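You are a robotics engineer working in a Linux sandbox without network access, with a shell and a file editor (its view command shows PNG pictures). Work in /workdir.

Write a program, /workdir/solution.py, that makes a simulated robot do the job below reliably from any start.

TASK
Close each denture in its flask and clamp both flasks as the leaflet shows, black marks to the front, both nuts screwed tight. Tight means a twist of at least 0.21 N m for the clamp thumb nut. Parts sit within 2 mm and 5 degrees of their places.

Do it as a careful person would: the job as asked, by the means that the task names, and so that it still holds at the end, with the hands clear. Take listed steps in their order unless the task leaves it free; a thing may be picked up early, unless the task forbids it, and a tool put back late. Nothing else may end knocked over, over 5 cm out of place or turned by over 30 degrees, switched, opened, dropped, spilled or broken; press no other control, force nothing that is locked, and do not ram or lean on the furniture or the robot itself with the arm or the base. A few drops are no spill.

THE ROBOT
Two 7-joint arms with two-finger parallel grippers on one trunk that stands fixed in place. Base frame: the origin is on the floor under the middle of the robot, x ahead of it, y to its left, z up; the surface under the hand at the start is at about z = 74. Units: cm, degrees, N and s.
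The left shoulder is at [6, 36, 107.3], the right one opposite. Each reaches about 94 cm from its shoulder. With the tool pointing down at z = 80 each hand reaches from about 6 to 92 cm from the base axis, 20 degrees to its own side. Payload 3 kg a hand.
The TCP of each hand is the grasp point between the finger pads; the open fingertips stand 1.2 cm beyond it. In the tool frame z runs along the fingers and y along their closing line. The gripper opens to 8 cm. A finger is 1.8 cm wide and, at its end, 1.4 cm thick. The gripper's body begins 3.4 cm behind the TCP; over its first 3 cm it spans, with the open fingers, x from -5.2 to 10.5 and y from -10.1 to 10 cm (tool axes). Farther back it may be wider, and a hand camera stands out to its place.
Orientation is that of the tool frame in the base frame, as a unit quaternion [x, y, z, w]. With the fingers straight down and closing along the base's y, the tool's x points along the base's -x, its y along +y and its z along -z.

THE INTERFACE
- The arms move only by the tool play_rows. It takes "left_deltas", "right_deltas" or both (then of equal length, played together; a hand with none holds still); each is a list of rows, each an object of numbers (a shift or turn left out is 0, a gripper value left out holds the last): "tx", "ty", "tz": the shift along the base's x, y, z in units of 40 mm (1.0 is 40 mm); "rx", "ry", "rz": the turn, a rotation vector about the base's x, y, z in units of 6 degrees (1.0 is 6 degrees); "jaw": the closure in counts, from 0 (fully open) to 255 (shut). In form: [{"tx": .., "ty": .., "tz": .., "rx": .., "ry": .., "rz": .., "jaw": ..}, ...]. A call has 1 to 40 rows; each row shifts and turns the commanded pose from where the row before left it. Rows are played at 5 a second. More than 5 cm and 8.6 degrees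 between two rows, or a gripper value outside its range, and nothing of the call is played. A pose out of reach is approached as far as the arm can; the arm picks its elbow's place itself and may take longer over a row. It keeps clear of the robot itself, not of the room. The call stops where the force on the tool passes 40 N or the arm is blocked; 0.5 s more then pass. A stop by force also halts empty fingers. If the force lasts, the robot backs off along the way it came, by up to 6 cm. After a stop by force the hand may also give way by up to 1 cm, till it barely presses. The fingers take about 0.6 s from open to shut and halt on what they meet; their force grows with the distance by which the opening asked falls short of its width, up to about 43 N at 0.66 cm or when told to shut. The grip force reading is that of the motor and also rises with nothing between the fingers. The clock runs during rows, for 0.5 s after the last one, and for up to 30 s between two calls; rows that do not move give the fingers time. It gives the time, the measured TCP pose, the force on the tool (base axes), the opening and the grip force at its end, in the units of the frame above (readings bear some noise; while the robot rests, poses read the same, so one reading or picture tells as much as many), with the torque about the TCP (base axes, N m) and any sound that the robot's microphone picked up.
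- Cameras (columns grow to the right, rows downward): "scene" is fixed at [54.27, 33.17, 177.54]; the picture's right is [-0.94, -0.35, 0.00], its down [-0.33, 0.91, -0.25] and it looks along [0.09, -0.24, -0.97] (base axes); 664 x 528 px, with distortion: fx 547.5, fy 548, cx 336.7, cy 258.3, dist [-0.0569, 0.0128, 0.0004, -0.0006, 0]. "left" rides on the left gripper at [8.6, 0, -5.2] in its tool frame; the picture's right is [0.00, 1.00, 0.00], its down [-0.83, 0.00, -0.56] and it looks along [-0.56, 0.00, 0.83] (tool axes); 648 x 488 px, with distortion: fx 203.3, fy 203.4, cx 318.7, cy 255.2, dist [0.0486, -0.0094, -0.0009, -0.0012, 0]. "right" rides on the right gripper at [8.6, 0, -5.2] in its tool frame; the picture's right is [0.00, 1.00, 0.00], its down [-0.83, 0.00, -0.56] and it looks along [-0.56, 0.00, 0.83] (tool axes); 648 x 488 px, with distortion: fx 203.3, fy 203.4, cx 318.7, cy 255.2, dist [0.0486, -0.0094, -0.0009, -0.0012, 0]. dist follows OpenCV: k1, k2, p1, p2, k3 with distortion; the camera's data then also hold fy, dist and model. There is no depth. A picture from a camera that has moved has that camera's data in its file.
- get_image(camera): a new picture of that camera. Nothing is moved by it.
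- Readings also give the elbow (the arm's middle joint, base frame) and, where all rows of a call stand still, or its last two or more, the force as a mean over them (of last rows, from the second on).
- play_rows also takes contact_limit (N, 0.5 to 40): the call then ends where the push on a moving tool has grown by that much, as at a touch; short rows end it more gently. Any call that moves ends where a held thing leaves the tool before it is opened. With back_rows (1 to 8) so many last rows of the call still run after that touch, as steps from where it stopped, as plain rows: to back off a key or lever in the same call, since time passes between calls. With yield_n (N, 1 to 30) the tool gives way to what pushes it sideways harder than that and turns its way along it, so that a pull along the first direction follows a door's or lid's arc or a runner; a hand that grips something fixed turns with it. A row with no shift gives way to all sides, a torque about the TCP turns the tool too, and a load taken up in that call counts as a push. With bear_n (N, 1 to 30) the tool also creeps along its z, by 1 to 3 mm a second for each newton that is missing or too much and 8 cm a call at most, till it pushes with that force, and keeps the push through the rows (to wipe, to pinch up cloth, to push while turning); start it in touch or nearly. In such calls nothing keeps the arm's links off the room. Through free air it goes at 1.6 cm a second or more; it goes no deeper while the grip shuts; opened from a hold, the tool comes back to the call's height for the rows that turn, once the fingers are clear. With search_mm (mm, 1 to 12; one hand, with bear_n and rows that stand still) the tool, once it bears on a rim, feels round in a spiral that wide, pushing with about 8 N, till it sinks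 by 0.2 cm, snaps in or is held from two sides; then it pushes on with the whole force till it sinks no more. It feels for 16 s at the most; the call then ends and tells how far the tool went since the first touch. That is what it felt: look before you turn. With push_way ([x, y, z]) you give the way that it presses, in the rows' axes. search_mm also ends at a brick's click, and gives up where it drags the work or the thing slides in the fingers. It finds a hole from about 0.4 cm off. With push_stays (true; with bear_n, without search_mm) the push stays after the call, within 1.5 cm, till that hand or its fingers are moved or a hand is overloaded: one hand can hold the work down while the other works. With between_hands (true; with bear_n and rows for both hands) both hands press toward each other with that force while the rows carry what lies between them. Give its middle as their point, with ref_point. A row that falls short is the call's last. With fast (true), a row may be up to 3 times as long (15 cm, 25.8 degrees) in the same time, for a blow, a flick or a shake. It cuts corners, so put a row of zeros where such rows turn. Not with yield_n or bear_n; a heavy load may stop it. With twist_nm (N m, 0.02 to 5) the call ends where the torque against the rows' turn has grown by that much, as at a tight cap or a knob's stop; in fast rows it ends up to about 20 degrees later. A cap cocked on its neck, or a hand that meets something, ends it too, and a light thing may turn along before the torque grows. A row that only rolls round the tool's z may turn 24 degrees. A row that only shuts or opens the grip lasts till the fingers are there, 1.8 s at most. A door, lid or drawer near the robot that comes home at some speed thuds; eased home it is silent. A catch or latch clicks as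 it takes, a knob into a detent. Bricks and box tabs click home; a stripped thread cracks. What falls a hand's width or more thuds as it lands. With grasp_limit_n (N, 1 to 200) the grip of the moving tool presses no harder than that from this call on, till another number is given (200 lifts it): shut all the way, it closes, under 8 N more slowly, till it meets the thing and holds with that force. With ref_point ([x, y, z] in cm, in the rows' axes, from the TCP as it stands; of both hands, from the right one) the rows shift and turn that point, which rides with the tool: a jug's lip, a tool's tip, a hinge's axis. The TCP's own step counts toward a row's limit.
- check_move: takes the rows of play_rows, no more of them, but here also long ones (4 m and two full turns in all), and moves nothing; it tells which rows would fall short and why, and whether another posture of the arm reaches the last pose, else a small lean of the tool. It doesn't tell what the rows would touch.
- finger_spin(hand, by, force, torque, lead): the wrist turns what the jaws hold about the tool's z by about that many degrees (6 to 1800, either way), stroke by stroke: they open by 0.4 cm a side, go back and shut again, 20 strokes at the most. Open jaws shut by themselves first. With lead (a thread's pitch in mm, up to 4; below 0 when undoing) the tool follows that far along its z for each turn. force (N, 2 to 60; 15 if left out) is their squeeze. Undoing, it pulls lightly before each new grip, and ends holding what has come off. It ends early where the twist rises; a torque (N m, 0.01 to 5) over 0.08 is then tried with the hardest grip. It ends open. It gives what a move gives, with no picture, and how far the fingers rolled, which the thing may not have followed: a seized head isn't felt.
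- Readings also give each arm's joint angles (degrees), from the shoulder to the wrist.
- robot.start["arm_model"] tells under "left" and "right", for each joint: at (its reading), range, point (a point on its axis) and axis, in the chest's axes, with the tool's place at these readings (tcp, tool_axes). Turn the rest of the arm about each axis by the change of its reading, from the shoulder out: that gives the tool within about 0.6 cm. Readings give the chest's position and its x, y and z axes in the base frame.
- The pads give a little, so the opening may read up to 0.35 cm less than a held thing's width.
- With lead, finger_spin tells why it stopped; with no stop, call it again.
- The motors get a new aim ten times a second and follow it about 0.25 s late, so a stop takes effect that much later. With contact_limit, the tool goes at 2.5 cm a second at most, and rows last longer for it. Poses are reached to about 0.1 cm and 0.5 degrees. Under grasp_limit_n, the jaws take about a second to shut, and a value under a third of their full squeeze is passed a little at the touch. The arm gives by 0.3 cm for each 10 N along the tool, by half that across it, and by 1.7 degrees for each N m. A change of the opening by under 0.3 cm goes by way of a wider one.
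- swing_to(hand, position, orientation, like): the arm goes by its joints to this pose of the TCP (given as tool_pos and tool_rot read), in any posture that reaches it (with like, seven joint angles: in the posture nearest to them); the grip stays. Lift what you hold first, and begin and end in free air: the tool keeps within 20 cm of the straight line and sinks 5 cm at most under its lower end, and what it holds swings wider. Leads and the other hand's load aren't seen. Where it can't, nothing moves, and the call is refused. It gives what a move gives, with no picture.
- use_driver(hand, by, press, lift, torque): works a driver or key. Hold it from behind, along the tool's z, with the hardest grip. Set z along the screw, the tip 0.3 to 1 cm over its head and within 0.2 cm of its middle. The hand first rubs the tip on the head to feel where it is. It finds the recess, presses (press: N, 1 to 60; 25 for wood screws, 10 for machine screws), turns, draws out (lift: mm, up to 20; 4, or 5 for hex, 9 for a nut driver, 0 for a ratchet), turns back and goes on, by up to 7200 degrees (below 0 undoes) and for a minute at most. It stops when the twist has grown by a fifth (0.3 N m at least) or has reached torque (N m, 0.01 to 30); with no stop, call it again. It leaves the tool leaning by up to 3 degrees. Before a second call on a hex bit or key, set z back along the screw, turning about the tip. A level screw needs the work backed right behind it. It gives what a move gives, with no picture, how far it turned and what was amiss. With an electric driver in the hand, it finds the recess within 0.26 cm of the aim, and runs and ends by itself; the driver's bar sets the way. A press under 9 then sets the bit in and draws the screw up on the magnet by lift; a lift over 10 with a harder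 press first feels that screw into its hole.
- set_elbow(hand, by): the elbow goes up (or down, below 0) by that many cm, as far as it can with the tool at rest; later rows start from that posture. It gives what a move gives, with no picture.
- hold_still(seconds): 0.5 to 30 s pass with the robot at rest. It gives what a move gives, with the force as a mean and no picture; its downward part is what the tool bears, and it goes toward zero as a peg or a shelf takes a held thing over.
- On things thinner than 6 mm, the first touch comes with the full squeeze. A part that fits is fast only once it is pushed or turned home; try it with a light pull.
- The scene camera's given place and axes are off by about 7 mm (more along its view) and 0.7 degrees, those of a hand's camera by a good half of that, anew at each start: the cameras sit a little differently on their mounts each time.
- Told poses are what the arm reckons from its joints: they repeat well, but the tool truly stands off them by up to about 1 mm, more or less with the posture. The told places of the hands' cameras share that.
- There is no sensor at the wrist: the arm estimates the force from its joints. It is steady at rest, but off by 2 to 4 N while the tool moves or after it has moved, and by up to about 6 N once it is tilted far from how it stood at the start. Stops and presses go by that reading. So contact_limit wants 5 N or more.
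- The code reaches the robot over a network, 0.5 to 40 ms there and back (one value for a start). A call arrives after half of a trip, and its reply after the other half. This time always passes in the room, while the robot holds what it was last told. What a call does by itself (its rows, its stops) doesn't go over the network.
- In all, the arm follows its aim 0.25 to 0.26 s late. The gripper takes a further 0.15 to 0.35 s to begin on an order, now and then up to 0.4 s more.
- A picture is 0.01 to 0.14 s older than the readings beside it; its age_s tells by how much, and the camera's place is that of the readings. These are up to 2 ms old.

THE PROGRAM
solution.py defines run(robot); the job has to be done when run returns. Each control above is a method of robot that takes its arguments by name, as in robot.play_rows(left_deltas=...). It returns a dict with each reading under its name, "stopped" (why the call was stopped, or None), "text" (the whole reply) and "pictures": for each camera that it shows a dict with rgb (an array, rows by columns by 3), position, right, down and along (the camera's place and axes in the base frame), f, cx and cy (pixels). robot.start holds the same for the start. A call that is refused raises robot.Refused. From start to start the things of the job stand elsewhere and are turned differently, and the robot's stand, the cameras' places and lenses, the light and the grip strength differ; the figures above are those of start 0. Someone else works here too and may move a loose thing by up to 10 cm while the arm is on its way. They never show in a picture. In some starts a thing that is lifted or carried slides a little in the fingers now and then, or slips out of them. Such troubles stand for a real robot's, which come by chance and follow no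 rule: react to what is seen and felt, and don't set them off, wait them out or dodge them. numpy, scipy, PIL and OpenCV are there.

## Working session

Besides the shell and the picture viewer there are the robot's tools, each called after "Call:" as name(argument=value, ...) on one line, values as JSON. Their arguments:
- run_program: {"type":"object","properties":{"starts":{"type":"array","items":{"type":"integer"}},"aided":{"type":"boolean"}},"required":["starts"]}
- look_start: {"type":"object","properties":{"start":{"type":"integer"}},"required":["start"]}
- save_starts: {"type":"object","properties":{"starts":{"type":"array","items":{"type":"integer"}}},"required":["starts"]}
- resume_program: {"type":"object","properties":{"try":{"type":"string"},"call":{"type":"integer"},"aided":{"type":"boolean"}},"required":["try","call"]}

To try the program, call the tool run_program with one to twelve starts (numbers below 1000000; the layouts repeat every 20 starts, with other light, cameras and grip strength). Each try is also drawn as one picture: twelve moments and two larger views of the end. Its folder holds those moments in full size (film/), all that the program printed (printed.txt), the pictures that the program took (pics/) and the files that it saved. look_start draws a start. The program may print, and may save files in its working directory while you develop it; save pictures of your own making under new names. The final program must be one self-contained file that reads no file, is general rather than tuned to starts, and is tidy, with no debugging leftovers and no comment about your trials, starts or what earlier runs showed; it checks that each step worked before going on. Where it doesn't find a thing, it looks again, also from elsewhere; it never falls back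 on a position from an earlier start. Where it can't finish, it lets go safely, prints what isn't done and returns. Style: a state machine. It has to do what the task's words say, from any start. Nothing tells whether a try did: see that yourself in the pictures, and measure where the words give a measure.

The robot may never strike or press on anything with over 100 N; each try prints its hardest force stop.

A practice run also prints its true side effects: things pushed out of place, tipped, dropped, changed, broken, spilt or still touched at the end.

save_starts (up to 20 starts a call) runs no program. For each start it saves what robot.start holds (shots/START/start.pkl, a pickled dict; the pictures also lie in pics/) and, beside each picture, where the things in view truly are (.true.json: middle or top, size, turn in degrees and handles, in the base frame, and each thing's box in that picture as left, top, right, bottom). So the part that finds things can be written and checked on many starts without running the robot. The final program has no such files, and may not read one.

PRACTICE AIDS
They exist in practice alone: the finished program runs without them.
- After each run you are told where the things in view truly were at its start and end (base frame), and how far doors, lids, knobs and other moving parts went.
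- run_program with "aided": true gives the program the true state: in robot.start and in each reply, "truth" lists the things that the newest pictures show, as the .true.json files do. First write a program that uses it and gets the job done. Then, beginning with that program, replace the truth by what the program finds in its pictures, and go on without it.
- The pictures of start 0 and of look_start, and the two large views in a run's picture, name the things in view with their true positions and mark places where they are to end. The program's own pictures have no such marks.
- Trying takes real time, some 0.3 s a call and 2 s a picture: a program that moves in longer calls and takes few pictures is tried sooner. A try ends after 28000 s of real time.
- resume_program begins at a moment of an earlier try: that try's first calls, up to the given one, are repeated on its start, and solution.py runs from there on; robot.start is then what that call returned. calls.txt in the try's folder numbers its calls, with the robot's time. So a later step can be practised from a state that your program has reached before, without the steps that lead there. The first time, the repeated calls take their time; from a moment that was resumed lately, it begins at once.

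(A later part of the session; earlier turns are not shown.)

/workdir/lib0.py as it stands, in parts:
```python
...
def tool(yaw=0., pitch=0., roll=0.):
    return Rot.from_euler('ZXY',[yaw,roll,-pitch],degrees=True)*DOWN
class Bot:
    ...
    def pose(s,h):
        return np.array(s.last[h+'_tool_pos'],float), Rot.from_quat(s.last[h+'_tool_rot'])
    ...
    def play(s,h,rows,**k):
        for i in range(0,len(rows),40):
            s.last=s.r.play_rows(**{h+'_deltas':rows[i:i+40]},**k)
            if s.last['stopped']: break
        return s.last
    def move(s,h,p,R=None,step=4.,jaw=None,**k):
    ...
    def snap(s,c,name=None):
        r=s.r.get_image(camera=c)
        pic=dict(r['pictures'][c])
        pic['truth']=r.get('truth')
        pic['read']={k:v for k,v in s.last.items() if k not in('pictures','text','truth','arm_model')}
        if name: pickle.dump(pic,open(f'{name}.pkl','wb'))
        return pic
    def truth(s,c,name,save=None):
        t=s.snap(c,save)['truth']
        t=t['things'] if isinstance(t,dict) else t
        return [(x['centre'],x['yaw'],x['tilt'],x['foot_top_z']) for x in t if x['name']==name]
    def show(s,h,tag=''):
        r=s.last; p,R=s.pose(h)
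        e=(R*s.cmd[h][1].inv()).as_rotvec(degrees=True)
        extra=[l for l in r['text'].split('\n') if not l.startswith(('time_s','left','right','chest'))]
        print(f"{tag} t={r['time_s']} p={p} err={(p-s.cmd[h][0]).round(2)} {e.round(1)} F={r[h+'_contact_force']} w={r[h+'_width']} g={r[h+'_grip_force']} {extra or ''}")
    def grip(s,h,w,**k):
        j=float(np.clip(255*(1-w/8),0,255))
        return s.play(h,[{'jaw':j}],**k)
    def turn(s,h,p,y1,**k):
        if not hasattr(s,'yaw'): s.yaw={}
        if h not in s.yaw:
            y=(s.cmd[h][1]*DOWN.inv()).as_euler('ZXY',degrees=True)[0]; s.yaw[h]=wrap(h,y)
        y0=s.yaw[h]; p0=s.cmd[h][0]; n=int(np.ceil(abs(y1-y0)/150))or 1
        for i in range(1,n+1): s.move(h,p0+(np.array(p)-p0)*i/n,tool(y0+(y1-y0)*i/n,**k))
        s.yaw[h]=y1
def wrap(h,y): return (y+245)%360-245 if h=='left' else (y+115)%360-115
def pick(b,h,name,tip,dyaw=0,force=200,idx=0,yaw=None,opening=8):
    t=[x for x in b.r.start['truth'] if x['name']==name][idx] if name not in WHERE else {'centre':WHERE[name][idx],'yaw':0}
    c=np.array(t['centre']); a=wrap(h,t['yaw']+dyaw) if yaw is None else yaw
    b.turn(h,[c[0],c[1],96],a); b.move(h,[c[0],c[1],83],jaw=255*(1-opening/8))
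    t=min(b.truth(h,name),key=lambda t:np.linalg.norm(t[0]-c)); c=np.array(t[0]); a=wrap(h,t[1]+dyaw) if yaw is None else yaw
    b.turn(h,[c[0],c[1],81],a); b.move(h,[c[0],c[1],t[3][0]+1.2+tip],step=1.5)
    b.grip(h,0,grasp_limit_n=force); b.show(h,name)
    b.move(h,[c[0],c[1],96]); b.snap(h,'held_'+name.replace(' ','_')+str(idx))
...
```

```bash
cd /workdir; python3 - <<'E'
s=open('lib0.py').read()
s=s[:s.index('def pick(')]
s+='''
def settle(b,h,p,R,zs=(1.6,1.0,.5,0)):
    """come down to p, steering out the measured error"""
    dp=np.zeros(3); dR=Rot.identity()
    for z in zs:
        b.move(h,p+dp+[0,0,z],dR*R,step=2)
        q,Q=b.pose(h); e=p+[0,0,z]-q; er=R*Q.inv()
        dp+=e; dR=er*dR
        print('      e',e.round(2),er.as_rotvec(degrees=True).round(1),end='')
    print()
def rel(b,h,d,**k): return b.move(h,b.cmd[h][0]+d,**k)
def pick(b,h,name,tip,dyaw=0,force=200,idx=0,yaw=None,opening=8,shift=0,at=None,up=96):
  for _ in range(3):
    t=[x for x in b.r.start['truth'] if x['name']==name][idx] if at is None else {'centre':[*at[:2],75],'yaw':at[2]}
    c=np.array(t['centre']); a=wrap(h,t['yaw']+dyaw) if yaw is None else yaw
    sh=lambda: tool(a).apply([shift,0,0])
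    b.turn(h,[c[0],c[1],96]+sh(),a); b.move(h,[c[0],c[1],83]+sh(),jaw=255*(1-opening/8))
    t=min(b.truth(h,name),key=lambda t:np.linalg.norm(t[0]-c)); c=np.array(t[0]); a=wrap(h,t[1]+dyaw) if yaw is None else yaw
    at=[c[0],c[1],t[1]]
    b.turn(h,[c[0],c[1],81]+sh(),a); settle(b,h,np.array([c[0],c[1],t[3][0]+1.2+tip])+sh(),tool(a),(1.2,.6,0))
    b.grip(h,0,grasp_limit_n=force); q,Q=b.pose(h); ox=Q.inv().apply(c-q)[0]
    rel(b,h,[0,0,up-q[2]]); print(name,b.last[h+'_width'],b.last['stopped'],round(ox,2))
    if b.last[h+'_width']>1: break
  b.snap(h,'held_'+name.replace(' ','_')+str(idx))
  return ox
'''
open('lib0.py','w').write(s)
E
cat lib0.py > solution.py; cat >> solution.py <<'E'
def run(robot):
    b=Bot(robot)
    b.move('right',[55,-35,105],tool()); b.move('left',[55,35,105],tool())
    B=np.array([74,3.5,0])
    for h,name,z,tip,roll in [('left','brass flask bottom',76.4,.5,7.5),('left','pink denture',78,.7,-7.5),('left','brass flask ring',78.4,.6,7.5),('left','brass flask cover',80.6,.15,7.5),
        ('right','silver flask bottom',81.6,.5,-7.5),('right','red denture',83.2,.7,0),('right','silver flask ring',83.6,.6,0),('right','silver flask cover',85.8,.15,0)]:
        if name=='silver flask bottom': b.turn('left',[55,35,105],0)
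        at=None
        if name=='brass flask cover':
            pick(b,h,name,tip,shift=3); b.turn(h,[64,28,96],-90); b.move(h,[64,28,76.2]); b.grip(h,8); b.move(h,[64,28,90]); at=[64,25,-90]
        if name=='silver flask cover':
            pick(b,h,name,tip); b.turn(h,[64,-20,96],-90); b.move(h,[64,-20,76.2]); b.grip(h,8); b.move(h,[64,-20,90]); at=[64,-20,-90]
        ox=pick(b,h,name,tip,0 if h=='left' else 180,20 if 'dent' in name else 200,at=at)
        a=-90 if h=='left' else 90
        R=tool(a,0,roll); off=-R.apply([ox,0,1.2+tip]); lift=abs(np.sin(np.radians(roll)))*(2 if 'dent' in name else 2.9)
        p=B+off+[0,0,z+lift]
        b.turn(h,[p[0],p[1],96],a,roll=roll); b.snap(h,'high_'+name.replace(' ','_'))
        settle(b,h,p+[0,0,.8],R)
        rel(b,h,[0,0,-1.3],step=.15,contact_limit=6); print('   stop',(b.pose(h)[0]-p).round(2),b.last[h+'_contact_force'],b.truth(h,name))
        b.grip(h,5.2 if 'dent' in name else 7); print('   open',b.truth(h,name))
        rel(b,h,[0,0,96-p[2]]); b.snap(h,'done_'+name.replace(' ','_'))
    pick(b,h,'blue press bar',.15,0)
    b.turn(h,[74,3.5,98],90)
    r=robot.check_move(right_deltas=[{'tx':8,'ty':4},{'rz':30}]); print({k:v for k,v in r.items() if k!='truth'})
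    r=robot.check_move(right_deltas=[{'tx':-1}]); print({k:v for k,v in r.items() if k!='truth'})
E
```

```text
(no output)
```

Call:
run_program(starts=[0], aided=true)

```text
start 0: the program ran to its end; ended at 289 s after 268 calls; force stops 23, the hardest at 56 N; side effects: fk plate is still touched; picture: runs/010_start0/film.png
truly, at the start (base frame, cm): brass flask bottom middle [58.7, 28.4, 76.1], turned 161.0 degrees; pink denture middle [73.5, 31.0, 75.6], turned -90.0 degrees; brass flask ring middle [85.4, 32.7, 76.2], turned -175.0 degrees; brass flask cover middle [84.2, 8.5, 75.6], turned -108.0 degrees; silver flask bottom middle [60.5, -10.8, 76.1], turned -93.0 degrees; red denture middle [72.2, -24.7, 75.6], turned -136.0 degrees; silver flask ring middle [56.4, -26.4, 76.2], turned -62.0 degrees; silver flask cover middle [69.8, -10.7, 75.6], turned 100.0 degrees; blue press bar middle [60.1, 5.0, 75.3], turned -37.0 degrees; yellow clamp spring middle [53.2, 19.0, 75.1], turned 129.0 degrees; yellow clamp spring middle [74.3, 25.6, 75.9], turned -111.0 degrees; clamp thumb nut middle [81.9, -13.5, 75.6], turned -172.0 degrees; clamp thumb nut middle [82.0, -18.5, 75.6], turned -90.0 degrees; grey parts board middle [71.0, 3.5, 75.0], turned -90.0 degrees; flask clamp base middle [74.0, 3.5, 83.0], turned -90.0 degrees; teal t-shirt middle [68.6, -50.0, 78.5], its own corners (two of the hem, then the upper outer ends) [[73.0, -36.4, 74.6], [70.4, -50.0, 74.5], [60.9, -41.4, 74.7], [76.5, -43.0, 74.5]], the middle of its top edge [67.7, -64.0, 75.3], 13% lying open
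truly, at the end (base frame, cm): brass flask bottom middle [83.3, -1.8, 77.2], turned -127.0 degrees; pink denture middle [83.7, -2.1, 78.1], turned -127.0 degrees; brass flask ring middle [84.1, -2.3, 79.1], turned -127.0 degrees; brass flask cover middle [85.0, 8.2, 75.6], turned -99.0 degrees; silver flask bottom middle [73.8, 3.5, 78.2], turned -90.0 degrees; red denture middle [73.6, 3.6, 79.2], turned -90.0 degrees; silver flask ring middle [73.5, 3.6, 80.3], turned -90.0 degrees; silver flask cover middle [67.9, 5.1, 75.6], turned -95.0 degrees; blue press bar middle [74.2, 3.2, 97.2], turned 90.0 degrees; yellow clamp spring middle [53.2, 19.0, 75.1], turned 129.0 degrees; yellow clamp spring middle [74.3, 25.6, 75.9], turned -111.0 degrees; clamp thumb nut middle [81.9, -13.6, 75.6], turned -172.0 degrees; clamp thumb nut middle [82.0, -18.6, 75.6], turned -90.0 degrees; flask clamp base middle [78.2, 3.7, 83.6], turned -118.0 degrees; grey parts board middle [71.0, 3.5, 75.0], turned -90.0 degrees; flask clamp leaflet middle [105.4, 4.4, 87.3], turned -98.0 degrees
  0.2 -0.2]      e [-0.02  0.08  0.  ] [-0.3 -0.1  0.3]      e [ 0.05 -0.04  0.08] [-0.2 -0.1 -0.3]      e [ 0.01  0.07 -0.07] [0.1 0.1 0.3]
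   stop [ 0.04 -0.02 -0.47] [0.2, 0.7, -1.8] [([73.9, 3.4, 82.8], -91.0, 7, [81.1, 84.5])]
   open [([73.8, 3.5, 78.3], -89.0, 9, [76.5, 80.0])]
      e [ 0.    0.02 -0.05] [0.1 0.  0.1]      e [-0.04  0.01  0.  ] [0.1 0.  0.1]      e [ 0.06 -0.02  0.05] [-0.3 -0.1 -0.3]
red denture 3.87 None -0.03
      e [0.   0.01 0.02] [ 0.2 -0.   0.2]      e [-0.01  0.03 -0.13] [ 0.2 -0.  -0.3]      e [ 0.04 -0.07  0.04] [-0.4 -0.2  0.2]      e [-0.02  0.04  0.08] [ 0.2 -0.  -0.3]
   stop [ 0.02 -0.04 -0.49] [-0.3, 0.6, 1.2] [([74.1, 3.4, 83.2], -90.0, 1, [82.4, 84.1])]
   open [([73.6, 3.5, 79.3], -89.0, 9, [78.2, 80.3])]
      e [ 0.08  0.01 -0.03] [-0.1 -0.2  0.3]      e [-0.03  0.01 -0.08] [ 0.3  0.1 -0.4]      e [-0.03 -0.02  0.07] [-0.2 -0.   0.3]
silver flask ring 5.76 None -0.02
      e [0.04 0.01 0.01] [ 0.1  0.1 -0.2]      e [-0.06 -0.01 -0.09] [ 0.1  0.1 -0.2]      e [0.03 0.02 0.06] [-0.3 -0.3  0.4]      e [ 0.03  0.06 -0.06] [ 0.3 -0.  -0.3]
   stop [ 0.02 -0.04 -0.45] [0.5, 0.1, -1.6] [([74.1, 3.5, 84.6], -90.0, 1, [83.2, 86.1])]
   open [([74.3, 3.3, 80.9], -89.0, 4, [79.3, 82.5])]
      e [ 0.05  0.06 -0.04] [0.1 0.1 0. ]      e [ 0.01 -0.06 -0.02] [0.1 0.1 0. ]      e [-0.04  0.04  0.04] [0.1 0.1 0. ]
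silver flask cover 5.76 None -0.06
      e [-0.15  0.13  0.07] [ 0.2 -0.1  0.1]      e [ 0.08 -0.07 -0.02] [-0.3 -0.2  0.1]      e [-0.04  0.12  0.01] [0.1 0.1 0.2]
silver flask cover 5.76 None -0.05
      e [-0.09  0.15 -0.02] [ 0.1  0.1 -0.3]      e [-0.04 -0.    0.08] [ 0.2 -0.   0.2]      e [ 0.01 -0.06 -0.01] [-0.4 -0.2  0.2]      e [0.05 0.07 0.04] [ 0.1 -0.1  0.2]
   stop [-0.02 -0.05 -0.44] [0.8, 0.3, -0.8] [([74.0, 3.4, 86.2], -91.0, 0, [85.4, 87.0])]
   open [([67.9, 5.3, 77.8], -91.0, 37, [74.6, 81.0])]
      e [-0.11  0.19 -0.06] [-0.1 -0.1 -0. ]      e [ 0.01 -0.07  0.04] [-0.1 -0.1 -0. ]      e [-0.04  0.01 -0.01] [ 0.3  0.1 -0. ]
blue press bar 4.77 None 0.03
{'stopped': None, 'text': 'right hand would fall short: row 1, 2 (row 1: the arm is stretched; short by 34.7 cm and 0.0 degrees; no clear posture reaches the last pose from here)', 'right hand would fall short': 'row 1, 2 (row 1: the arm is stretched; short by 34.7 cm and 0.0 degrees; no clear posture reaches the last pose from here)', 'pictures': {}}
{'stopped': None, 'text': 'every row is in reach', 'every row is in reach': '', 'pictures': {}}
```

```bash
cd /workdir; R=runs/010_start0; head -22 $R/printed.txt | cut -c1-200; ls $R/film
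```

```text
      e [ 0.11 -0.1   0.11] [ 0.1  0.1 -0.4]      e [ 0.03 -0.02  0.  ] [-0.4 -0.1  0.2]      e [-0.01  0.07 -0.01] [0.1 0.1 0.2]
brass flask bottom 5.79 None -0.03
      e [ 0.05 -0.07  0.1 ] [0.2 0.1 0.1]      e [-0.06  0.02 -0.06] [ 0.1  0.  -0.4]      e [ 0.08 -0.04  0.13] [-0.  -0.   0.1]      e [-0.01 -0.   -0.06] [ 0.2 -0.   0.1]
   stop [0.05 0.03 0.06] [0.3, 0.5, -3.4] [([73.9, 3.6, 78.2], -90.0, 7, [76.5, 79.8])]
   open [([74.0, 3.5, 77.8], -90.0, 0, [76.5, 79.1])]
      e [ 0.04 -0.12  0.  ] [ 0.2  0.  -0.1]      e [ 0.03 -0.02 -0.3 ] [ 0.2 -0.3 -0.1]      e [-0.02  0.02 -0.83] [-0.5 -1.1  0. ]
pink denture 0.0 None 0.07
      e [ 0.04 -0.13 -0.02] [-0.1  0.2 -0.2]      e [0.   0.04 0.  ] [ 0.1 -0.2 -0.2]      e [0.02 0.04 0.01] [-0.1  0.1  0.3]
pink denture 3.87 None 0.02
      e [-0.01 -0.09 -0.06] [ 0.2  0.2 -0. ]      e [ 0.05 -0.04  0.05] [ 0.2  0.2 -0. ]      e [ 0.03 -0.02  0.02] [-0.4 -0.  -0.1]      e [-0.1  -0.04 -0.01] [ 0.2 -0.4  0.1]
   stop [ 0.03 -0.05  0.04] [-1.1, -0.6, 3.3] [([74.1, 3.5, 79.1], -90.0, 8, [78.0, 80.2])]
   open [([74.0, 3.5, 78.8], -90.0, 0, [78.0, 79.6])]
      e [ 0.   -0.09  0.05] [ 0.2 -0.1  0.1]      e [-0.04 -0.02 -0.04] [-0.3 -0.2 -0.4]      e [ 0.07  0.03 -0.01] [0.1 0.3 0.1]
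brass flask ring 5.79 None 0.07
      e [-0.07 -0.1  -0.02] [ 0.  -0.2  0. ]      e [ 0.02 -0.07  0.02] [-0.2  0.3  0.1]      e [ 0.01  0.03 -0.03] [ 0.  -0.2  0. ]      e [-0.    0.04  0.02] [ 0.  -0.2  0. ]
   stop [ 0.   -0.02  0.14] [0.7, -0.7, -1.4] [([73.8, 3.5, 80.3], -90.0, 8, [78.5, 82.1])]
   open [([73.9, 3.4, 79.9], -90.0, 0, [78.5, 81.3])]
      e [ 3.08  1.57 -0.46] [ 0.7  0.5 -3.6]      e [ 3.    1.51 -1.07] [ 0.7  0.6 -3.9]      e [ 3.    1.45 -1.66] [ 0.7  0.6 -4. ]
brass flask cover 0.0 None -0.92
      e [ 8.96  4.5  -5.19] [  1.9   1.9 -11.4]      e [ 8.22  4.52 -5.73] [  1.3   2.3 -10.5]      e [ 7.51  4.48 -6.34] [ 0.7  2.8 -9.6]
brass flask cover 0.0 None 2.63
      e [  4.08   2.49 -10.33] [ 0.5 -2.2 -4.2]      e [  4.19   2.13 -10.79] [ 0.2 -3.4 -4.7]      e [  4.55   1.89 -11.28] [ 0.5 -4.8 -4.6]
00_0s.png
01_17s.png
02_42s.png
03_59s.png
04_78s.png
05_97s.png
06_121s.png
07_144s.png
08_170s.png
09_201s.png
10_250s.png
11_289s.png
```

```bash
cd /workdir; python3 - <<'E'
s=open('lib0.py').read()
s=s.replace("dp+=e; dR=er*dR","dp+=.7*e")
s=s.replace("""        print('      e',e.round(2),er.as_rotvec(degrees=True).round(1),end='')
    print()""","""        LOG.append(f'{e.round(2)} {er.as_rotvec(degrees=True).round(1)}')
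    open('settle.txt','a').write(' '.join(LOG)+'\\n'); LOG.clear()
LOG=[]""")
s=s.replace("at=None,up=96)","at=None,up=96,pitch=0)").replace("+sh(),a);","+sh(),a,pitch=pitch);").replace("+sh(),tool(a),","+sh(),tool(a,pitch),")
s=s.replace("round(ox,2))","round(ox,2),b.last[h+'_contact_force'])")
open('lib0.py','w').write(s)
E
cat lib0.py > solution.py; cat >> solution.py <<'E'
def run(robot):
    b=Bot(robot)
    b.move('right',[55,-35,105],tool()); b.move('left',[55,35,105],tool())
    B=np.array([74,3.5,0])
    for h,name,z,tip,roll in [('left','brass flask bottom',76.4,.5,7.5),('left','pink denture',78,.7,-7.5),('left','brass flask ring',78.4,.6,7.5),('left','brass flask cover',80.6,.15,7.5),
        ('right','silver flask bottom',81.6,.5,-7.5),('right','red denture',83.2,.7,0),('right','silver flask ring',83.6,.6,0),('right','silver flask cover',85.8,.15,0)]:
        if name=='silver flask bottom': b.turn('left',[55,35,105],0)
        flip=name in('pink denture','silver flask bottom')
        a=(-90 if h=='left' else 90)*(-1 if flip else 1)
        ox=pick(b,h,name,tip,a+90,20 if 'dent' in name else 200)
        if flip: roll=-roll
        R=tool(a,0,roll); off=-R.apply([ox,0,1.2+tip]); lift=abs(np.sin(np.radians(roll)))*(2 if 'dent' in name else 2.9)
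        p=B+off+[0,0,z+lift]
        b.turn(h,[p[0],p[1],96],a,roll=roll); b.snap(h,'high_'+name.replace(' ','_')); print(b.last[h+'_joint angles'])
        settle(b,h,p+[0,0,.8],R,(2,1.5,1.1,.7,.3,0))
        rel(b,h,[0,0,-1.3],step=.15,contact_limit=6); print('   stop',(b.pose(h)[0]-p).round(2),b.last[h+'_contact_force'],b.truth(h,name))
        b.grip(h,5.2 if 'dent' in name else 7); print('   open',b.truth(h,name))
        rel(b,h,[0,0,96-p[2]]); b.snap(h,'done_'+name.replace(' ','_'))
    ox=pick(b,h,'blue press bar',.15,180)
    b.turn(h,[74,3.5,98],90)
E
```

```text
(no output)
```

Call:
run_program(starts=[15], aided=true)

```text
start 15: the program ran to its end; ended at 234 s after 227 calls; force stops 10, the hardest at 60 N; side effects: none; picture: runs/011_start15/film.png
truly, at the start (base frame, cm): brass flask bottom middle [63.5, 19.5, 76.1], turned -90.0 degrees; pink denture middle [73.9, 29.5, 75.6], turned 111.0 degrees; brass flask ring middle [60.8, 31.4, 76.2], turned 11.0 degrees; brass flask cover middle [73.5, 20.0, 75.6], turned -90.0 degrees; silver flask bottom middle [57.9, -12.4, 76.1], turned 99.0 degrees; red denture middle [73.5, -24.0, 75.6], turned -90.0 degrees; silver flask ring middle [56.4, -22.6, 76.2], turned 179.0 degrees; silver flask cover middle [73.5, -13.0, 75.6], turned -90.0 degrees; blue press bar middle [62.0, 3.5, 75.3], turned -90.0 degrees; yellow clamp spring middle [58.1, 25.0, 75.9], turned 173.0 degrees; yellow clamp spring middle [87.8, 16.8, 75.1], turned -15.0 degrees; clamp thumb nut middle [80.2, -8.0, 75.6], turned -175.0 degrees; clamp thumb nut middle [80.0, -19.0, 75.6], turned -92.0 degrees; flask clamp base middle [74.0, 3.5, 83.0], turned -90.0 degrees; grey parts board middle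 [71.0, 3.5, 75.0], turned -90.0 degrees; teal t-shirt middle [68.6, -50.0, 78.5], its own corners (two of the hem, then the upper outer ends) [[73.0, -36.4, 74.6], [70.4, -50.0, 74.5], [60.9, -41.4, 74.7], [76.5, -43.0, 74.5]], the middle of its top edge [67.7, -64.0, 75.3], 13% lying open
truly, at the end (base frame, cm): brass flask bottom middle [74.0, 3.5, 77.8], turned -90.0 degrees; brass flask ring middle [74.1, 3.5, 79.9], turned -90.0 degrees; brass flask cover middle [74.1, 3.5, 81.5], turned -90.0 degrees; silver flask bottom middle [74.2, 3.5, 83.0], turned -90.0 degrees; red denture middle [74.2, 3.6, 84.0], turned -90.0 degrees; silver flask ring middle [74.2, 3.6, 85.1], turned -91.0 degrees; silver flask cover middle [74.2, 3.6, 86.7], turned -91.0 degrees; blue press bar middle [62.4, 3.5, 75.3], turned -91.0 degrees; yellow clamp spring middle [58.1, 25.0, 75.9], turned 173.0 degrees; yellow clamp spring middle [87.8, 16.8, 75.1], turned -15.0 degrees; clamp thumb nut middle [80.2, -8.0, 75.6], turned -175.0 degrees; clamp thumb nut middle [80.0, -19.0, 75.6], turned -92.0 degrees; flask clamp base middle [74.0, 3.5, 83.0], turned -90.0 degrees; grey parts board middle [71.0, 3.5, 75.0], turned -90.0 degrees; flask clamp leaflet middle [104.1, -2.1, 87.3], turned -101.0 degrees; folded teal t-shirt middle [75.2, 55.2, 76.9], turned -89.0 degrees
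brass flask bottom 5.8 None -0.01 [-2.1, -1.8, -7.0]
[20.2, 39.4, 8.1, 79.2, -10.4, 55.6, -58.1]
   stop [-0.03  0.02  0.12] [-0.2, -1.6, -3.3] [([73.8, 3.5, 78.1], -90.0, 7, [76.5, 79.8])]
   open [([74.0, 3.5, 77.8], -90.0, 0, [76.5, 79.1])]
pink denture 3.85 None 0.04 [-0.9, -1.0, -2.7]
[32.4, 53.5, -14.8, 52.6, 14.6, 82.2, 109.6]
   stop [ 0.02 -0.02  0.02] [0.2, -0.7, 0.0] [([74.1, 3.4, 79.0], -90.0, 7, [78.0, 80.1])]
   open [([74.1, 3.4, 78.8], -90.0, 0, [78.0, 79.6])]
brass flask ring 5.79 None -0.08 [-1.1, -1.2, -4.4]
[21.0, 39.3, 6.9, 79.4, -9.3, 55.3, -58.8]
   stop [ 0.05 -0.01  0.1 ] [-0.4, -0.4, -2.3] [([73.8, 3.5, 80.3], -90.0, 7, [78.5, 82.0])]
   open [([74.0, 3.5, 79.9], -90.0, 0, [78.5, 81.3])]
brass flask cover 5.79 None -0.02 [-0.8, 0.1, -4.7]
[20.8, 39.7, 7.2, 78.7, -9.3, 55.7, -58.9]
   stop [-0.   -0.02  0.07] [-0.2, -0.9, -2.6] [([73.9, 3.4, 81.9], -90.0, 7, [80.7, 83.0])]
   open [([73.9, 3.4, 81.5], -90.0, 0, [80.7, 82.3])]
silver flask bottom 5.79 None -0.02 [-0.9, -1.6, -1.8]
[43.4, 48.8, -19.4, 65.3, 12.2, 61.5, 115.5]
   stop [-0.04 -0.02  0.05] [-3.1, -0.7, -1.5] [([73.8, 3.5, 83.4], -91.0, 8, [81.7, 85.0])]
   open [([73.9, 3.4, 83.0], -90.0, 0, [81.7, 84.3])]
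red denture 3.87 None 0.07 [-1.2, -0.9, 0.0]
[25.3, 55.6, 10.2, 49.5, -9.0, 75.5, -56.7]
   stop [0.01 0.05 0.23] [-3.3, -2.2, 0.0] [([74.0, 3.5, 84.3], -90.0, 1, [83.5, 85.1])]
   open [([74.0, 3.5, 84.0], -90.0, 0, [83.2, 84.8])]
silver flask ring 5.78 None -0.03 [-0.7, -0.6, -2.7]
[23.9, 55.0, 12.4, 51.0, -10.5, 74.7, -56.0]
   stop [-0.04  0.01  0.13] [-1.1, -1.4, 1.9] [([74.0, 3.4, 85.1], -90.0, 0, [83.7, 86.5])]
   open [([74.0, 3.4, 85.1], -90.0, 0, [83.7, 86.5])]
silver flask cover 5.78 None -0.02 [-1.6, -2.4, -2.8]
[23.4, 55.0, 13.5, 51.2, -11.6, 74.7, -55.6]
   stop [ 0.03 -0.02  0.07] [-1.6, -1.5, -0.9] [([74.1, 3.4, 86.7], -90.0, 0, [85.9, 87.5])]
   open [([74.1, 3.4, 86.7], -90.0, 0, [85.9, 87.5])]
blue press bar 0.0 None 1.28 [-2.6, -1.1, -2.1]
blue press bar 0.0 None 1.51 [0.2, -0.5, -2.4]
blue press bar 0.0 None 1.63 [-1.0, -0.6, -1.6]
```

```bash
cd /workdir; R=$(ls -d runs/* | tail -1); sed -n '2~2p' $R/settle.txt | tr -s ' ' | head -6
```

```text
[ 0.01 -0.09 -0.02] [-0.2 -0.2 -0.2] [ 0.05 -0.01 0.02] [-0.2 -0.2 -0.2] [ 0.03 0. -0.01] [-0.2 -0.2 -0.2] [-0.02 0.02 0.05] [-0.2 -0.2 -0.2] [-0.05 0.01 -0.07] [-0.2 -0.2 -0.2] [0.02 0. 0.01] [-0.2 -0.2 -0.2]
[-0.04 0.04 0.02] [-0.2 0. -0.2] [-0.01 -0. 0.01] [-0.2 0. -0.2] [-0. -0. 0.01] [-0.2 0. -0.2] [ 0.01 -0.03 0.06] [-0.2 0. -0.2] [ 0.01 -0. -0.05] [-0.2 0. -0.2] [-0.01 -0.03 -0.05] [-0.2 0. -0.2]
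[-0. -0.06 0.02] [ 0.1 -0.1 0.2] [-0.03 -0.06 0.09] [ 0.1 -0.2 0.3] [ 0.08 0.01 -0.03] [ 0.1 -0.2 0.3] [-0.01 0.02 -0.05] [ 0.1 -0.1 0.2] [-0.02 0.03 0. ] [ 0.1 -0.1 0.2] [-0.04 0.04 -0.02] [ 0.1 -0.1 0.2]
[-0.06 -0.03 -0.04] [ 0. 0.1 -0.1] [ 0.04 -0.05 -0. ] [ 0. 0.1 -0.1] [-0.02 0.05 -0.03] [ 0. 0.1 -0.1] [-0.04 -0.03 -0.05] [ 0. 0.1 -0.1] [-0.03 0.02 0.06] [ 0. 0.1 -0.1] [0.07 0.04 0.01] [ 0. 0.1 -0.1]
[ 0.07 -0.17 0.03] [-0.1 0. 0.1] [ 0.03 -0.03 -0.07] [-0.1 0. 0.1] [-0.03 -0.04 -0.01] [-0.1 0. 0.1] [-0.02 0.07 0.01] [-0.1 0. 0.1] [-0. -0.05 -0.02] [-0.1 0. 0.1] [ 0.02 -0.03 0.01] [-0.1 0. 0.1]
[-0.01 -0.13 -0.1 ] [ 0.1 0.1 -0.2] [ 0.04 -0. 0.03] [ 0.1 0.1 -0.2] [-0.04 -0.04 0.06] [ 0.1 0.1 -0.2] [ 0.06 -0. -0.07] [ 0.1 0.1 -0.2] [-0.05 -0.03 0. ] [ 0.1 0.1 -0.2] [ 0.01 -0. 0.01] [ 0.1 0.1 -0.2]
```

```bash
cd /workdir; R=runs/011_start15; python3 -c "
import pickle;print(pickle.load(open('$R/done_silver_flask_cover.pkl','rb'))['read']['time_s'])"; grep get_image $R/calls.txt | tail -7 | tr '\n' ';'
cat lib0.py > solution.py; cat >> solution.py <<'E'
def run(robot):
    b=Bot(robot); h='right'
    b.turn(h,[74,3.5,99],90)
    rng=np.random.default_rng(0); L=[]
    for i in range(70):
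        d=rng.normal(0,1,6)*[.1,.1,.1,.3,.3,.3]*(rng.random(6)<.35)*(1 if i<50 else .02)
        b.play(h,[dict(zip(('tx','ty','tz','rx','ry','rz'),map(float,d/[4,4,4,6,6,6])))])
        b.cmd[h]=(b.cmd[h][0]+d[:3],Rot.from_rotvec(d[3:],degrees=True)*b.cmd[h][1])
        p,R=b.pose(h); L.append([*d,*(p-b.cmd[h][0]),*(R*b.cmd[h][1].inv()).as_rotvec(degrees=True)])
    np.save('small.npy',L)
    pick(b,h,'blue press bar',.4,180,shift=6,pitch=35,at=[62,3.5,-90])
    b.turn(h,[64,-22,96],90,pitch=35); b.move(h,[64,-22,76.5]); b.grip(h,8); b.move(h,[64,-22,90])
    ox=pick(b,h,'blue press bar',.15,180,at=[64,-16,-90])
    b.turn(h,[74,3.5,98],90); b.snap(h,'high_bar')
E
```

```text
205.1
194 202.8 s get_image;196 203.9 s get_image;198 205.1 s get_image;201 208.2 s get_image;210 216.9 s get_image;219 226.1 s get_image;226 233.0 s get_image;
```

Call:
resume_program(try="runs/011_start15", call=198, aided=true)

```text
start 15: the program ran to its end; ended at 283 s after 97 calls; force stops 0; side effects: fk plate is still touched; picture: runs/012_start15/film.png
truly, at the start (base frame, cm): brass flask bottom middle [63.5, 19.5, 76.1], turned -90.0 degrees; pink denture middle [73.9, 29.5, 75.6], turned 111.0 degrees; brass flask ring middle [60.8, 31.4, 76.2], turned 11.0 degrees; brass flask cover middle [73.5, 20.0, 75.6], turned -90.0 degrees; silver flask bottom middle [57.9, -12.4, 76.1], turned 99.0 degrees; red denture middle [73.5, -24.0, 75.6], turned -90.0 degrees; silver flask ring middle [56.4, -22.6, 76.2], turned 179.0 degrees; silver flask cover middle [73.5, -13.0, 75.6], turned -90.0 degrees; blue press bar middle [62.0, 3.5, 75.3], turned -90.0 degrees; yellow clamp spring middle [58.1, 25.0, 75.9], turned 173.0 degrees; yellow clamp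 spring middle [87.8, 16.8, 75.1], turned -15.0 degrees; clamp thumb nut middle [80.2, -8.0, 75.6], turned -175.0 degrees; clamp thumb nut middle [80.0, -19.0, 75.6], turned -92.0 degrees; flask clamp base middle [74.0, 3.5, 83.0], turned -90.0 degrees; grey parts board middle [71.0, 3.5, 75.0], turned -90.0 degrees; teal t-shirt middle [68.6, -50.0, 78.5], its own corners (two of the hem, then the upper outer ends) [[73.0, -36.4, 74.6], [70.4, -50.0, 74.5], [60.9, -41.4, 74.7], [76.5, -43.0, 74.5]], the middle of its top edge [67.7, -64.0, 75.3], 13% lying open
truly, at the end (base frame, cm): brass flask bottom middle [74.0, 3.4, 77.8], turned -90.0 degrees; pink denture middle [74.0, 3.4, 78.8], turned -90.0 degrees; brass flask ring middle [74.0, 3.5, 79.9], turned -90.0 degrees; brass flask cover middle [74.0, 3.5, 81.5], turned -90.0 degrees; silver flask bottom middle [74.0, 3.5, 83.0], turned -90.0 degrees; red denture middle [74.0, 3.5, 84.0], turned -90.0 degrees; silver flask ring middle [74.0, 3.4, 85.1], turned -90.0 degrees; silver flask cover middle [74.1, 3.4, 86.7], turned -90.0 degrees; blue press bar middle [74.1, 3.4, 97.1], turned -90.0 degrees; yellow clamp spring middle [58.1, 25.0, 75.9], turned 173.0 degrees; yellow clamp spring middle [87.8, 16.8, 75.1], turned -15.0 degrees; clamp thumb nut middle [80.2, -8.0, 75.6], turned -175.0 degrees; clamp thumb nut middle [80.0, -19.0, 75.6], turned -92.0 degrees; flask clamp base middle [74.0, 3.5, 83.0], turned -90.0 degrees; grey parts board middle [71.0, 3.5, 75.0], turned -90.0 degrees; flask clamp leaflet middle [104.1, -2.1, 87.3], turned -101.0 degrees
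blue press bar 4.79 None -4.33 [-3.4, -2.3, -3.8]
blue press bar 4.77 None -0.0 [-2.1, -1.2, -3.4]
```

```bash
cd /workdir; R=$(ls -d runs/* | tail -1); python3 -c "
import numpy as np
L=np.load('$R/small.npy')
for k in (0,1,5):
    print(k,' '.join(f'{a*100:.1f}>{b*100:.0f}' if a else f'{b*100:.0f}' for a,b in zip(L[:,k],L[:,6+k])))
"
```

```text
0 3 -23.3>-2 -1 0 18.0>-1 -4.4>4 4 -12.8>0 1.6>-4 -4 7.9>2 3 3.8>-1 -2 -1 -1 -13.1>0 7.3>3 4 4 1 -1 -1 -0.2>0 -1 -1 5 6 5 3 4 4 1.2>2 4 11.5>3 3 -5 -3 -8.3>7 8 8 8 4.5>8 -1.3>5 -5.1>7 3.7>4 1.2>3 7 8 7 -0.0>8 8 8 8 -0.1>8 8 0.2>8 8 7 -0.5>8 8 8 7 0.1>8 7 8 8 7 0.1>8 8
1 -2 -5 -5 -1.3>-2 13.2>-2 0 -1 -3 -4 3.9>-7 8.4>-3 -1 -1 3.0>-4 -4 -4 10.9>-4 -5 -0.1>-5 -3 13.0>-8 10.7>-4 -5 -5 -2 -4 12.3>-4 -5 -4 -5 -7 -7 -7 -7 -3 -2 9.5>-2 -0 -2 -2 -2 -2 -16.9>-5 13.0>-11 18.3>-3 -4 -4 -8.5>-4 -2 -1.0>-3 -0.2>-3 -0.3>-3 -3 0.2>-3 -0.1>-3 0.1>-3 -3 -3 -3 -3 -0.4>-3 -3 -0.2>-2 -2 -2 -2 -0.1>-2 0.0>-2 -2 -2
5 10.8>30 30 6.6>23 23 19.7>3 3 3 3 3 3 3 3 -24.1>27 27 27.5>-0 -13.1>13 13 13 13 13 13 -20.0>33 33 13.6>19 19 7.8>11 -24.1>35 44 36 44 44 44 -30.1>9 9 9 9 9 9 9 9 -14.6>24 24 24 -51.4>27 27 38.5>-12 -37.5>26 26 26 26 -0.7>26 26 -0.4>27 27 27 -0.4>27 27 27 -0.2>27 27 0.6>27 27 27 27 -0.1>27 1.5>25 25 25 25 -0.0>25
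```

```bash
cd /workdir; tail -1 runs/012_start15/calls.txt; cat >> lib0.py <<'E'
def trim(b,h,p,R,tol=.03):
    p=np.array(p,float); b.move(h,p,R); E=[]
    for i in range(8):
        q,Q=b.pose(h); pc,Rc=b.cmd[h]
        E.append([*(q-pc),*(Q*Rc.inv()).as_rotvec(degrees=True)])
        e=np.array([*(q-p),*(Q*R.inv()).as_rotvec(degrees=True)])
        bad=np.abs(e)>[tol,tol,.2,.5,.5,.2]
        if not bad.any(): break
        d=(np.array([*(p-pc),*(R*Rc.inv()).as_rotvec(degrees=True)])-np.mean(E,0))*bad
        b.move(h,pc+d[:3],Rot.from_rotvec(d[3:],degrees=True)*Rc)
    return i
E
cat lib0.py > solution.py; cat >> solution.py <<'E'
def run(robot):
    b=Bot(robot); h='right'
    for dx,dy in [(-.2,0),(-.12,0),(.12,0),(.2,0),(0,-.2),(0,-.12),(0,.12),(0,.2),(0,0)]:
        n=trim(b,h,[74+dx,3.5+dy,93.2],tool(90)); 
        rel(b,h,[0,0,-1.5],step=.15,contact_limit=6); print(dx,dy,n,b.pose(h)[0],b.last[h+'_contact_force'])
        if dx or dy: rel(b,h,[0,0,93.2-b.cmd[h][0][2]])
    rel(b,h,[0,0,-4],step=.3,contact_limit=8); b.show(h,'bar'); b.grip(h,6.5); print(b.truth(h,'blue press bar','bar_done')); rel(b,h,[0,0,9])
    b.turn(h,[55,-35,105],0)
    h='left'
    for at,y,pitch in(([58.1,25,0],-2.7,0),([87.8,16.8,0],9.7,20)):
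        ox=pick(b,h,'yellow clamp spring',.9,at=at,yaw=-15,opening=4,force=20,pitch=pitch)
        for dx in [-.3,-.2,.2,.3,0] if y<0 else [0]:
            n=trim(b,h,[74+dx,y,94],tool(-15,pitch)); b.snap(h,'over_spring')
            rel(b,h,[0,0,-1.5],step=.15,contact_limit=6); print(dx,n,b.pose(h)[0],b.last[h+'_contact_force'],b.truth(h,'yellow clamp spring')[0])
            if dx: rel(b,h,[0,0,94-b.cmd[h][0][2]])
        rel(b,h,[0,0,-3],step=.3,contact_limit=8); b.grip(h,4); print(b.truth(h,'yellow clamp spring','spring_done')); rel(b,h,[0,0,7])
    b.turn(h,[55,35,105],0)
    h='right'
    ox=pick(b,h,'clamp thumb nut',.2,at=[80,-19,0],yaw=16,opening=5,force=20)
    b.turn(h,[74,-2.7,96],16)
E
```

```text
295 282.8 s get_image
```

Call:
resume_program(try="runs/012_start15", call=295, aided=true)

```text
start 15: the program ran to its end; ended at 468 s after 193 calls; force stops 0; side effects: fk nut1 is still touched; picture: runs/013_start15/film.png
truly, at the start (base frame, cm): brass flask bottom middle [63.5, 19.5, 76.1], turned -90.0 degrees; pink denture middle [73.9, 29.5, 75.6], turned 111.0 degrees; brass flask ring middle [60.8, 31.4, 76.2], turned 11.0 degrees; brass flask cover middle [73.5, 20.0, 75.6], turned -90.0 degrees; silver flask bottom middle [57.9, -12.4, 76.1], turned 99.0 degrees; red denture middle [73.5, -24.0, 75.6], turned -90.0 degrees; silver flask ring middle [56.4, -22.6, 76.2], turned 179.0 degrees; silver flask cover middle [73.5, -13.0, 75.6], turned -90.0 degrees; blue press bar middle [62.0, 3.5, 75.3], turned -90.0 degrees; yellow clamp spring middle [58.1, 25.0, 75.9], turned 173.0 degrees; yellow clamp spring middle [87.8, 16.8, 75.1], turned -15.0 degrees; clamp thumb nut middle [80.2, -8.0, 75.6], turned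 -175.0 degrees; clamp thumb nut middle [80.0, -19.0, 75.6], turned -92.0 degrees; flask clamp base middle [74.0, 3.5, 83.0], turned -90.0 degrees; grey parts board middle [71.0, 3.5, 75.0], turned -90.0 degrees; teal t-shirt middle [68.6, -50.0, 78.5], its own corners (two of the hem, then the upper outer ends) [[73.0, -36.4, 74.6], [70.4, -50.0, 74.5], [60.9, -41.4, 74.7], [76.5, -43.0, 74.5]], the middle of its top edge [67.7, -64.0, 75.3], 13% lying open
truly, at the end (base frame, cm): brass flask bottom middle [74.0, 3.4, 77.8], turned -90.0 degrees; brass flask ring middle [74.0, 3.4, 79.9], turned -90.0 degrees; brass flask cover middle [74.1, 3.4, 81.5], turned -90.0 degrees; silver flask bottom middle [74.1, 3.5, 83.0], turned -90.0 degrees; silver flask ring middle [74.1, 3.4, 85.1], turned -90.0 degrees; silver flask cover middle [74.2, 3.4, 86.7], turned -90.0 degrees; blue press bar middle [74.1, 3.5, 87.4], turned -90.0 degrees; yellow clamp spring middle [74.0, -2.8, 89.0], turned 176.0 degrees; yellow clamp spring middle [77.6, 19.1, 75.6], turned -155.0 degrees; clamp thumb nut middle [80.2, -8.0, 75.6], turned -175.0 degrees; clamp thumb nut middle [74.0, -2.6, 95.4], turned -92.0 degrees; flask clamp base middle [74.0, 3.5, 83.0], turned -90.0 degrees; grey parts board middle [71.0, 3.5, 75.0], turned -90.0 degrees; flask clamp leaflet middle [104.1, -2.1, 87.3], turned -101.0 degrees; folded teal t-shirt middle [75.2, 55.2, 76.9], turned -89.0 degrees; folded teal t-shirt middle [75.7, 55.7, 74.9], turned -91.0 degrees
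-0.2 0 7 [73.86  3.48 91.72] [1.9, -0.7, -1.9]
-0.12 0 7 [73.86  3.53 91.62] [-0.6, -1.2, -1.3]
0.12 0 7 [74.18  3.52 92.69] [-2.4, -0.2, 1.0]
0.2 0 7 [74.21  3.56 92.69] [-1.1, -1.7, 0.4]
0 -0.2 5 [73.96  3.36 91.66] [-2.5, 2.0, -1.9]
0 -0.12 7 [73.99  3.39 91.67] [-0.7, -0.9, -1.1]
0 0.12 2 [74.04  3.56 91.77] [-1.4, -3.1, -0.1]
0 0.2 6 [74.    3.69 92.69] [0.2, -0.2, 0.2]
0 0 7 [74.03  3.58 91.69] [-0.2, -1.0, -1.2]
bar t=364.6 p=[74.02  3.53 88.29] err=[0.01 0.1  0.  ] [0.  0.2 0.2] F=[-0.1, -1.4, 1.6] w=4.77 g=26.8 ["stopped in row 14 (right hand): the force on the tool changed by as much as was asked; the commanded pose now lies on the row's line, as far along as the tool got"]
[([74.1, 3.5, 87.4], -90.0, 0, [86.9, 87.9])]
yellow clamp spring 1.74 None 0.0 [-1.1, -1.3, -1.2]
-0.3 5 [73.74 -2.69 93.43] [-1.8, 1.6, 0.4] ([73.7, -2.8, 92.4], 173.0, 0, [91.3, 93.5])
-0.2 7 [73.81 -2.79 93.45] [0.2, 0.3, 1.2] ([73.8, -2.8, 92.4], 173.0, 0, [91.3, 93.5])
0.2 4 [74.21 -2.72 93.36] [1.1, -1.3, -0.1] ([74.2, -2.8, 92.4], 173.0, 2, [91.2, 93.5])
0.3 0 [74.35 -2.74 93.35] [0.7, -0.6, 2.1] ([74.3, -2.8, 92.4], 174.0, 3, [91.2, 93.5])
0 7 [74.01 -2.69 92.53] [-0.9, -0.6, 0.7] ([74.0, -2.8, 91.5], 174.0, 3, [90.4, 92.7])
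[([74.0, -2.8, 89.0], 176.0, 0, [87.9, 90.1]), ([87.8, 16.8, 75.1], -15.0, 0, [74.0, 76.2])]
yellow clamp spring 1.6 None 0.74 [0.7, -0.7, -2.8]
0 7 [73.99  9.54 92.78] [0.5, -1.6, 2.2] ([74.0, -2.8, 89.0], 176.0, 0, [87.9, 90.1])
[([74.0, -2.8, 89.0], 176.0, 0, [87.9, 90.1]), ([77.6, 19.1, 75.6], -155.0, 90, [74.5, 76.8])]
clamp thumb nut 3.0 None 0.02 [-0.9, 0.1, -0.5]
```

```bash
cd /workdir; tail -1 runs/013_start15/calls.txt; cat runs/013_start15/settle.txt; python3 -c "
import pickle;r=pickle.load(open('runs/013_start15/held_yellow_clamp_spring0.pkl','rb'));print(r['read']['left_joint angles'],r['read']['left_tool_pos'],[t for t in r['truth'] if 'spring' in t['name']])"
cat lib0.py > solution.py; cat >> solution.py <<'E'
def run(robot):
    b=Bot(robot); h='right'; N='clamp thumb nut'
    def nut(): 
        t=b.snap(h)['truth']; print('    ',[(x['name'][-6:],x['centre'],x['yaw'],x['tilt']) for x in t if x['centre'][2]>82.9 and x['name'][-3:] in('nut','ase','bar') or 'spring' in x['name'] and x['centre'][2]>80])
    for dx in [-.3,-.2,.2,.3,0]:
        n=trim(b,h,[74+dx,-2.75,93.3],tool(16),.05); b.snap(h,'over_nut')
        rel(b,h,[0,0,-1.5],step=.15,contact_limit=6); print(dx,n,b.pose(h)[0],b.last[h+'_contact_force']); nut()
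        if dx: rel(b,h,[0,0,93.3-b.cmd[h][0][2]])
    for i in range(6):
        b.last=robot.finger_spin(hand=h,by=360 if i==0 else 1800,force=15,torque=.3,lead=1.25); b.show(h,'spin'); nut()
        if i>1 and 'twist' in b.last['text']: break
    print(b.last.keys())
    b.cmd[h]=b.pose(h); b.grip(h,5); rel(b,h,[0,0,4]); b.snap(h,'nut_done')
E
```

```text
488 467.9 s play_rows
[-0.04 -0.04  0.  ] [-0.2 -0.3 -0.2] [-0.06 -0.03 -0.03] [-0.1 -0.2 -0.2] [ 0.01 -0.01 -0.03] [-0.1 -0.2 -0.2]
[-0.07 -0.03 -1.02] [ 0.  -0.1 -0.1] [-0.22 -1.05 -2.36] [ 0.5  0.9 -0.4] [-0.14 -0.82 -1.27] [ 0.4  0.9 -0.2]
[-0.02 -0.14 -0.15] [-0.   0.2  0.1] [0.01 0.   0.  ] [-0.   0.2  0.1] [-0.01 -0.03  0.01] [-0.   0.1  0.1]
[10.5, 51.8, 3.2, 62.4, -2.0, 45.1, -1.5] [87.9, 17.64, 95.94] [{'name': 'yellow clamp spring', 'centre': [74.0, -2.8, 89.0], 'size': [1.8, 1.8, 2.2], 'yaw': 176.0, 'tilt': 0, 'foot_top_z': [87.9, 90.1]}, {'name': 'yellow clamp spring', 'centre': [88.0, 17.6, 93.7], 'size': [1.8, 1.8, 2.2], 'yaw': -39.0, 'tilt': 0, 'foot_top_z': [92.6, 94.8]}]
```

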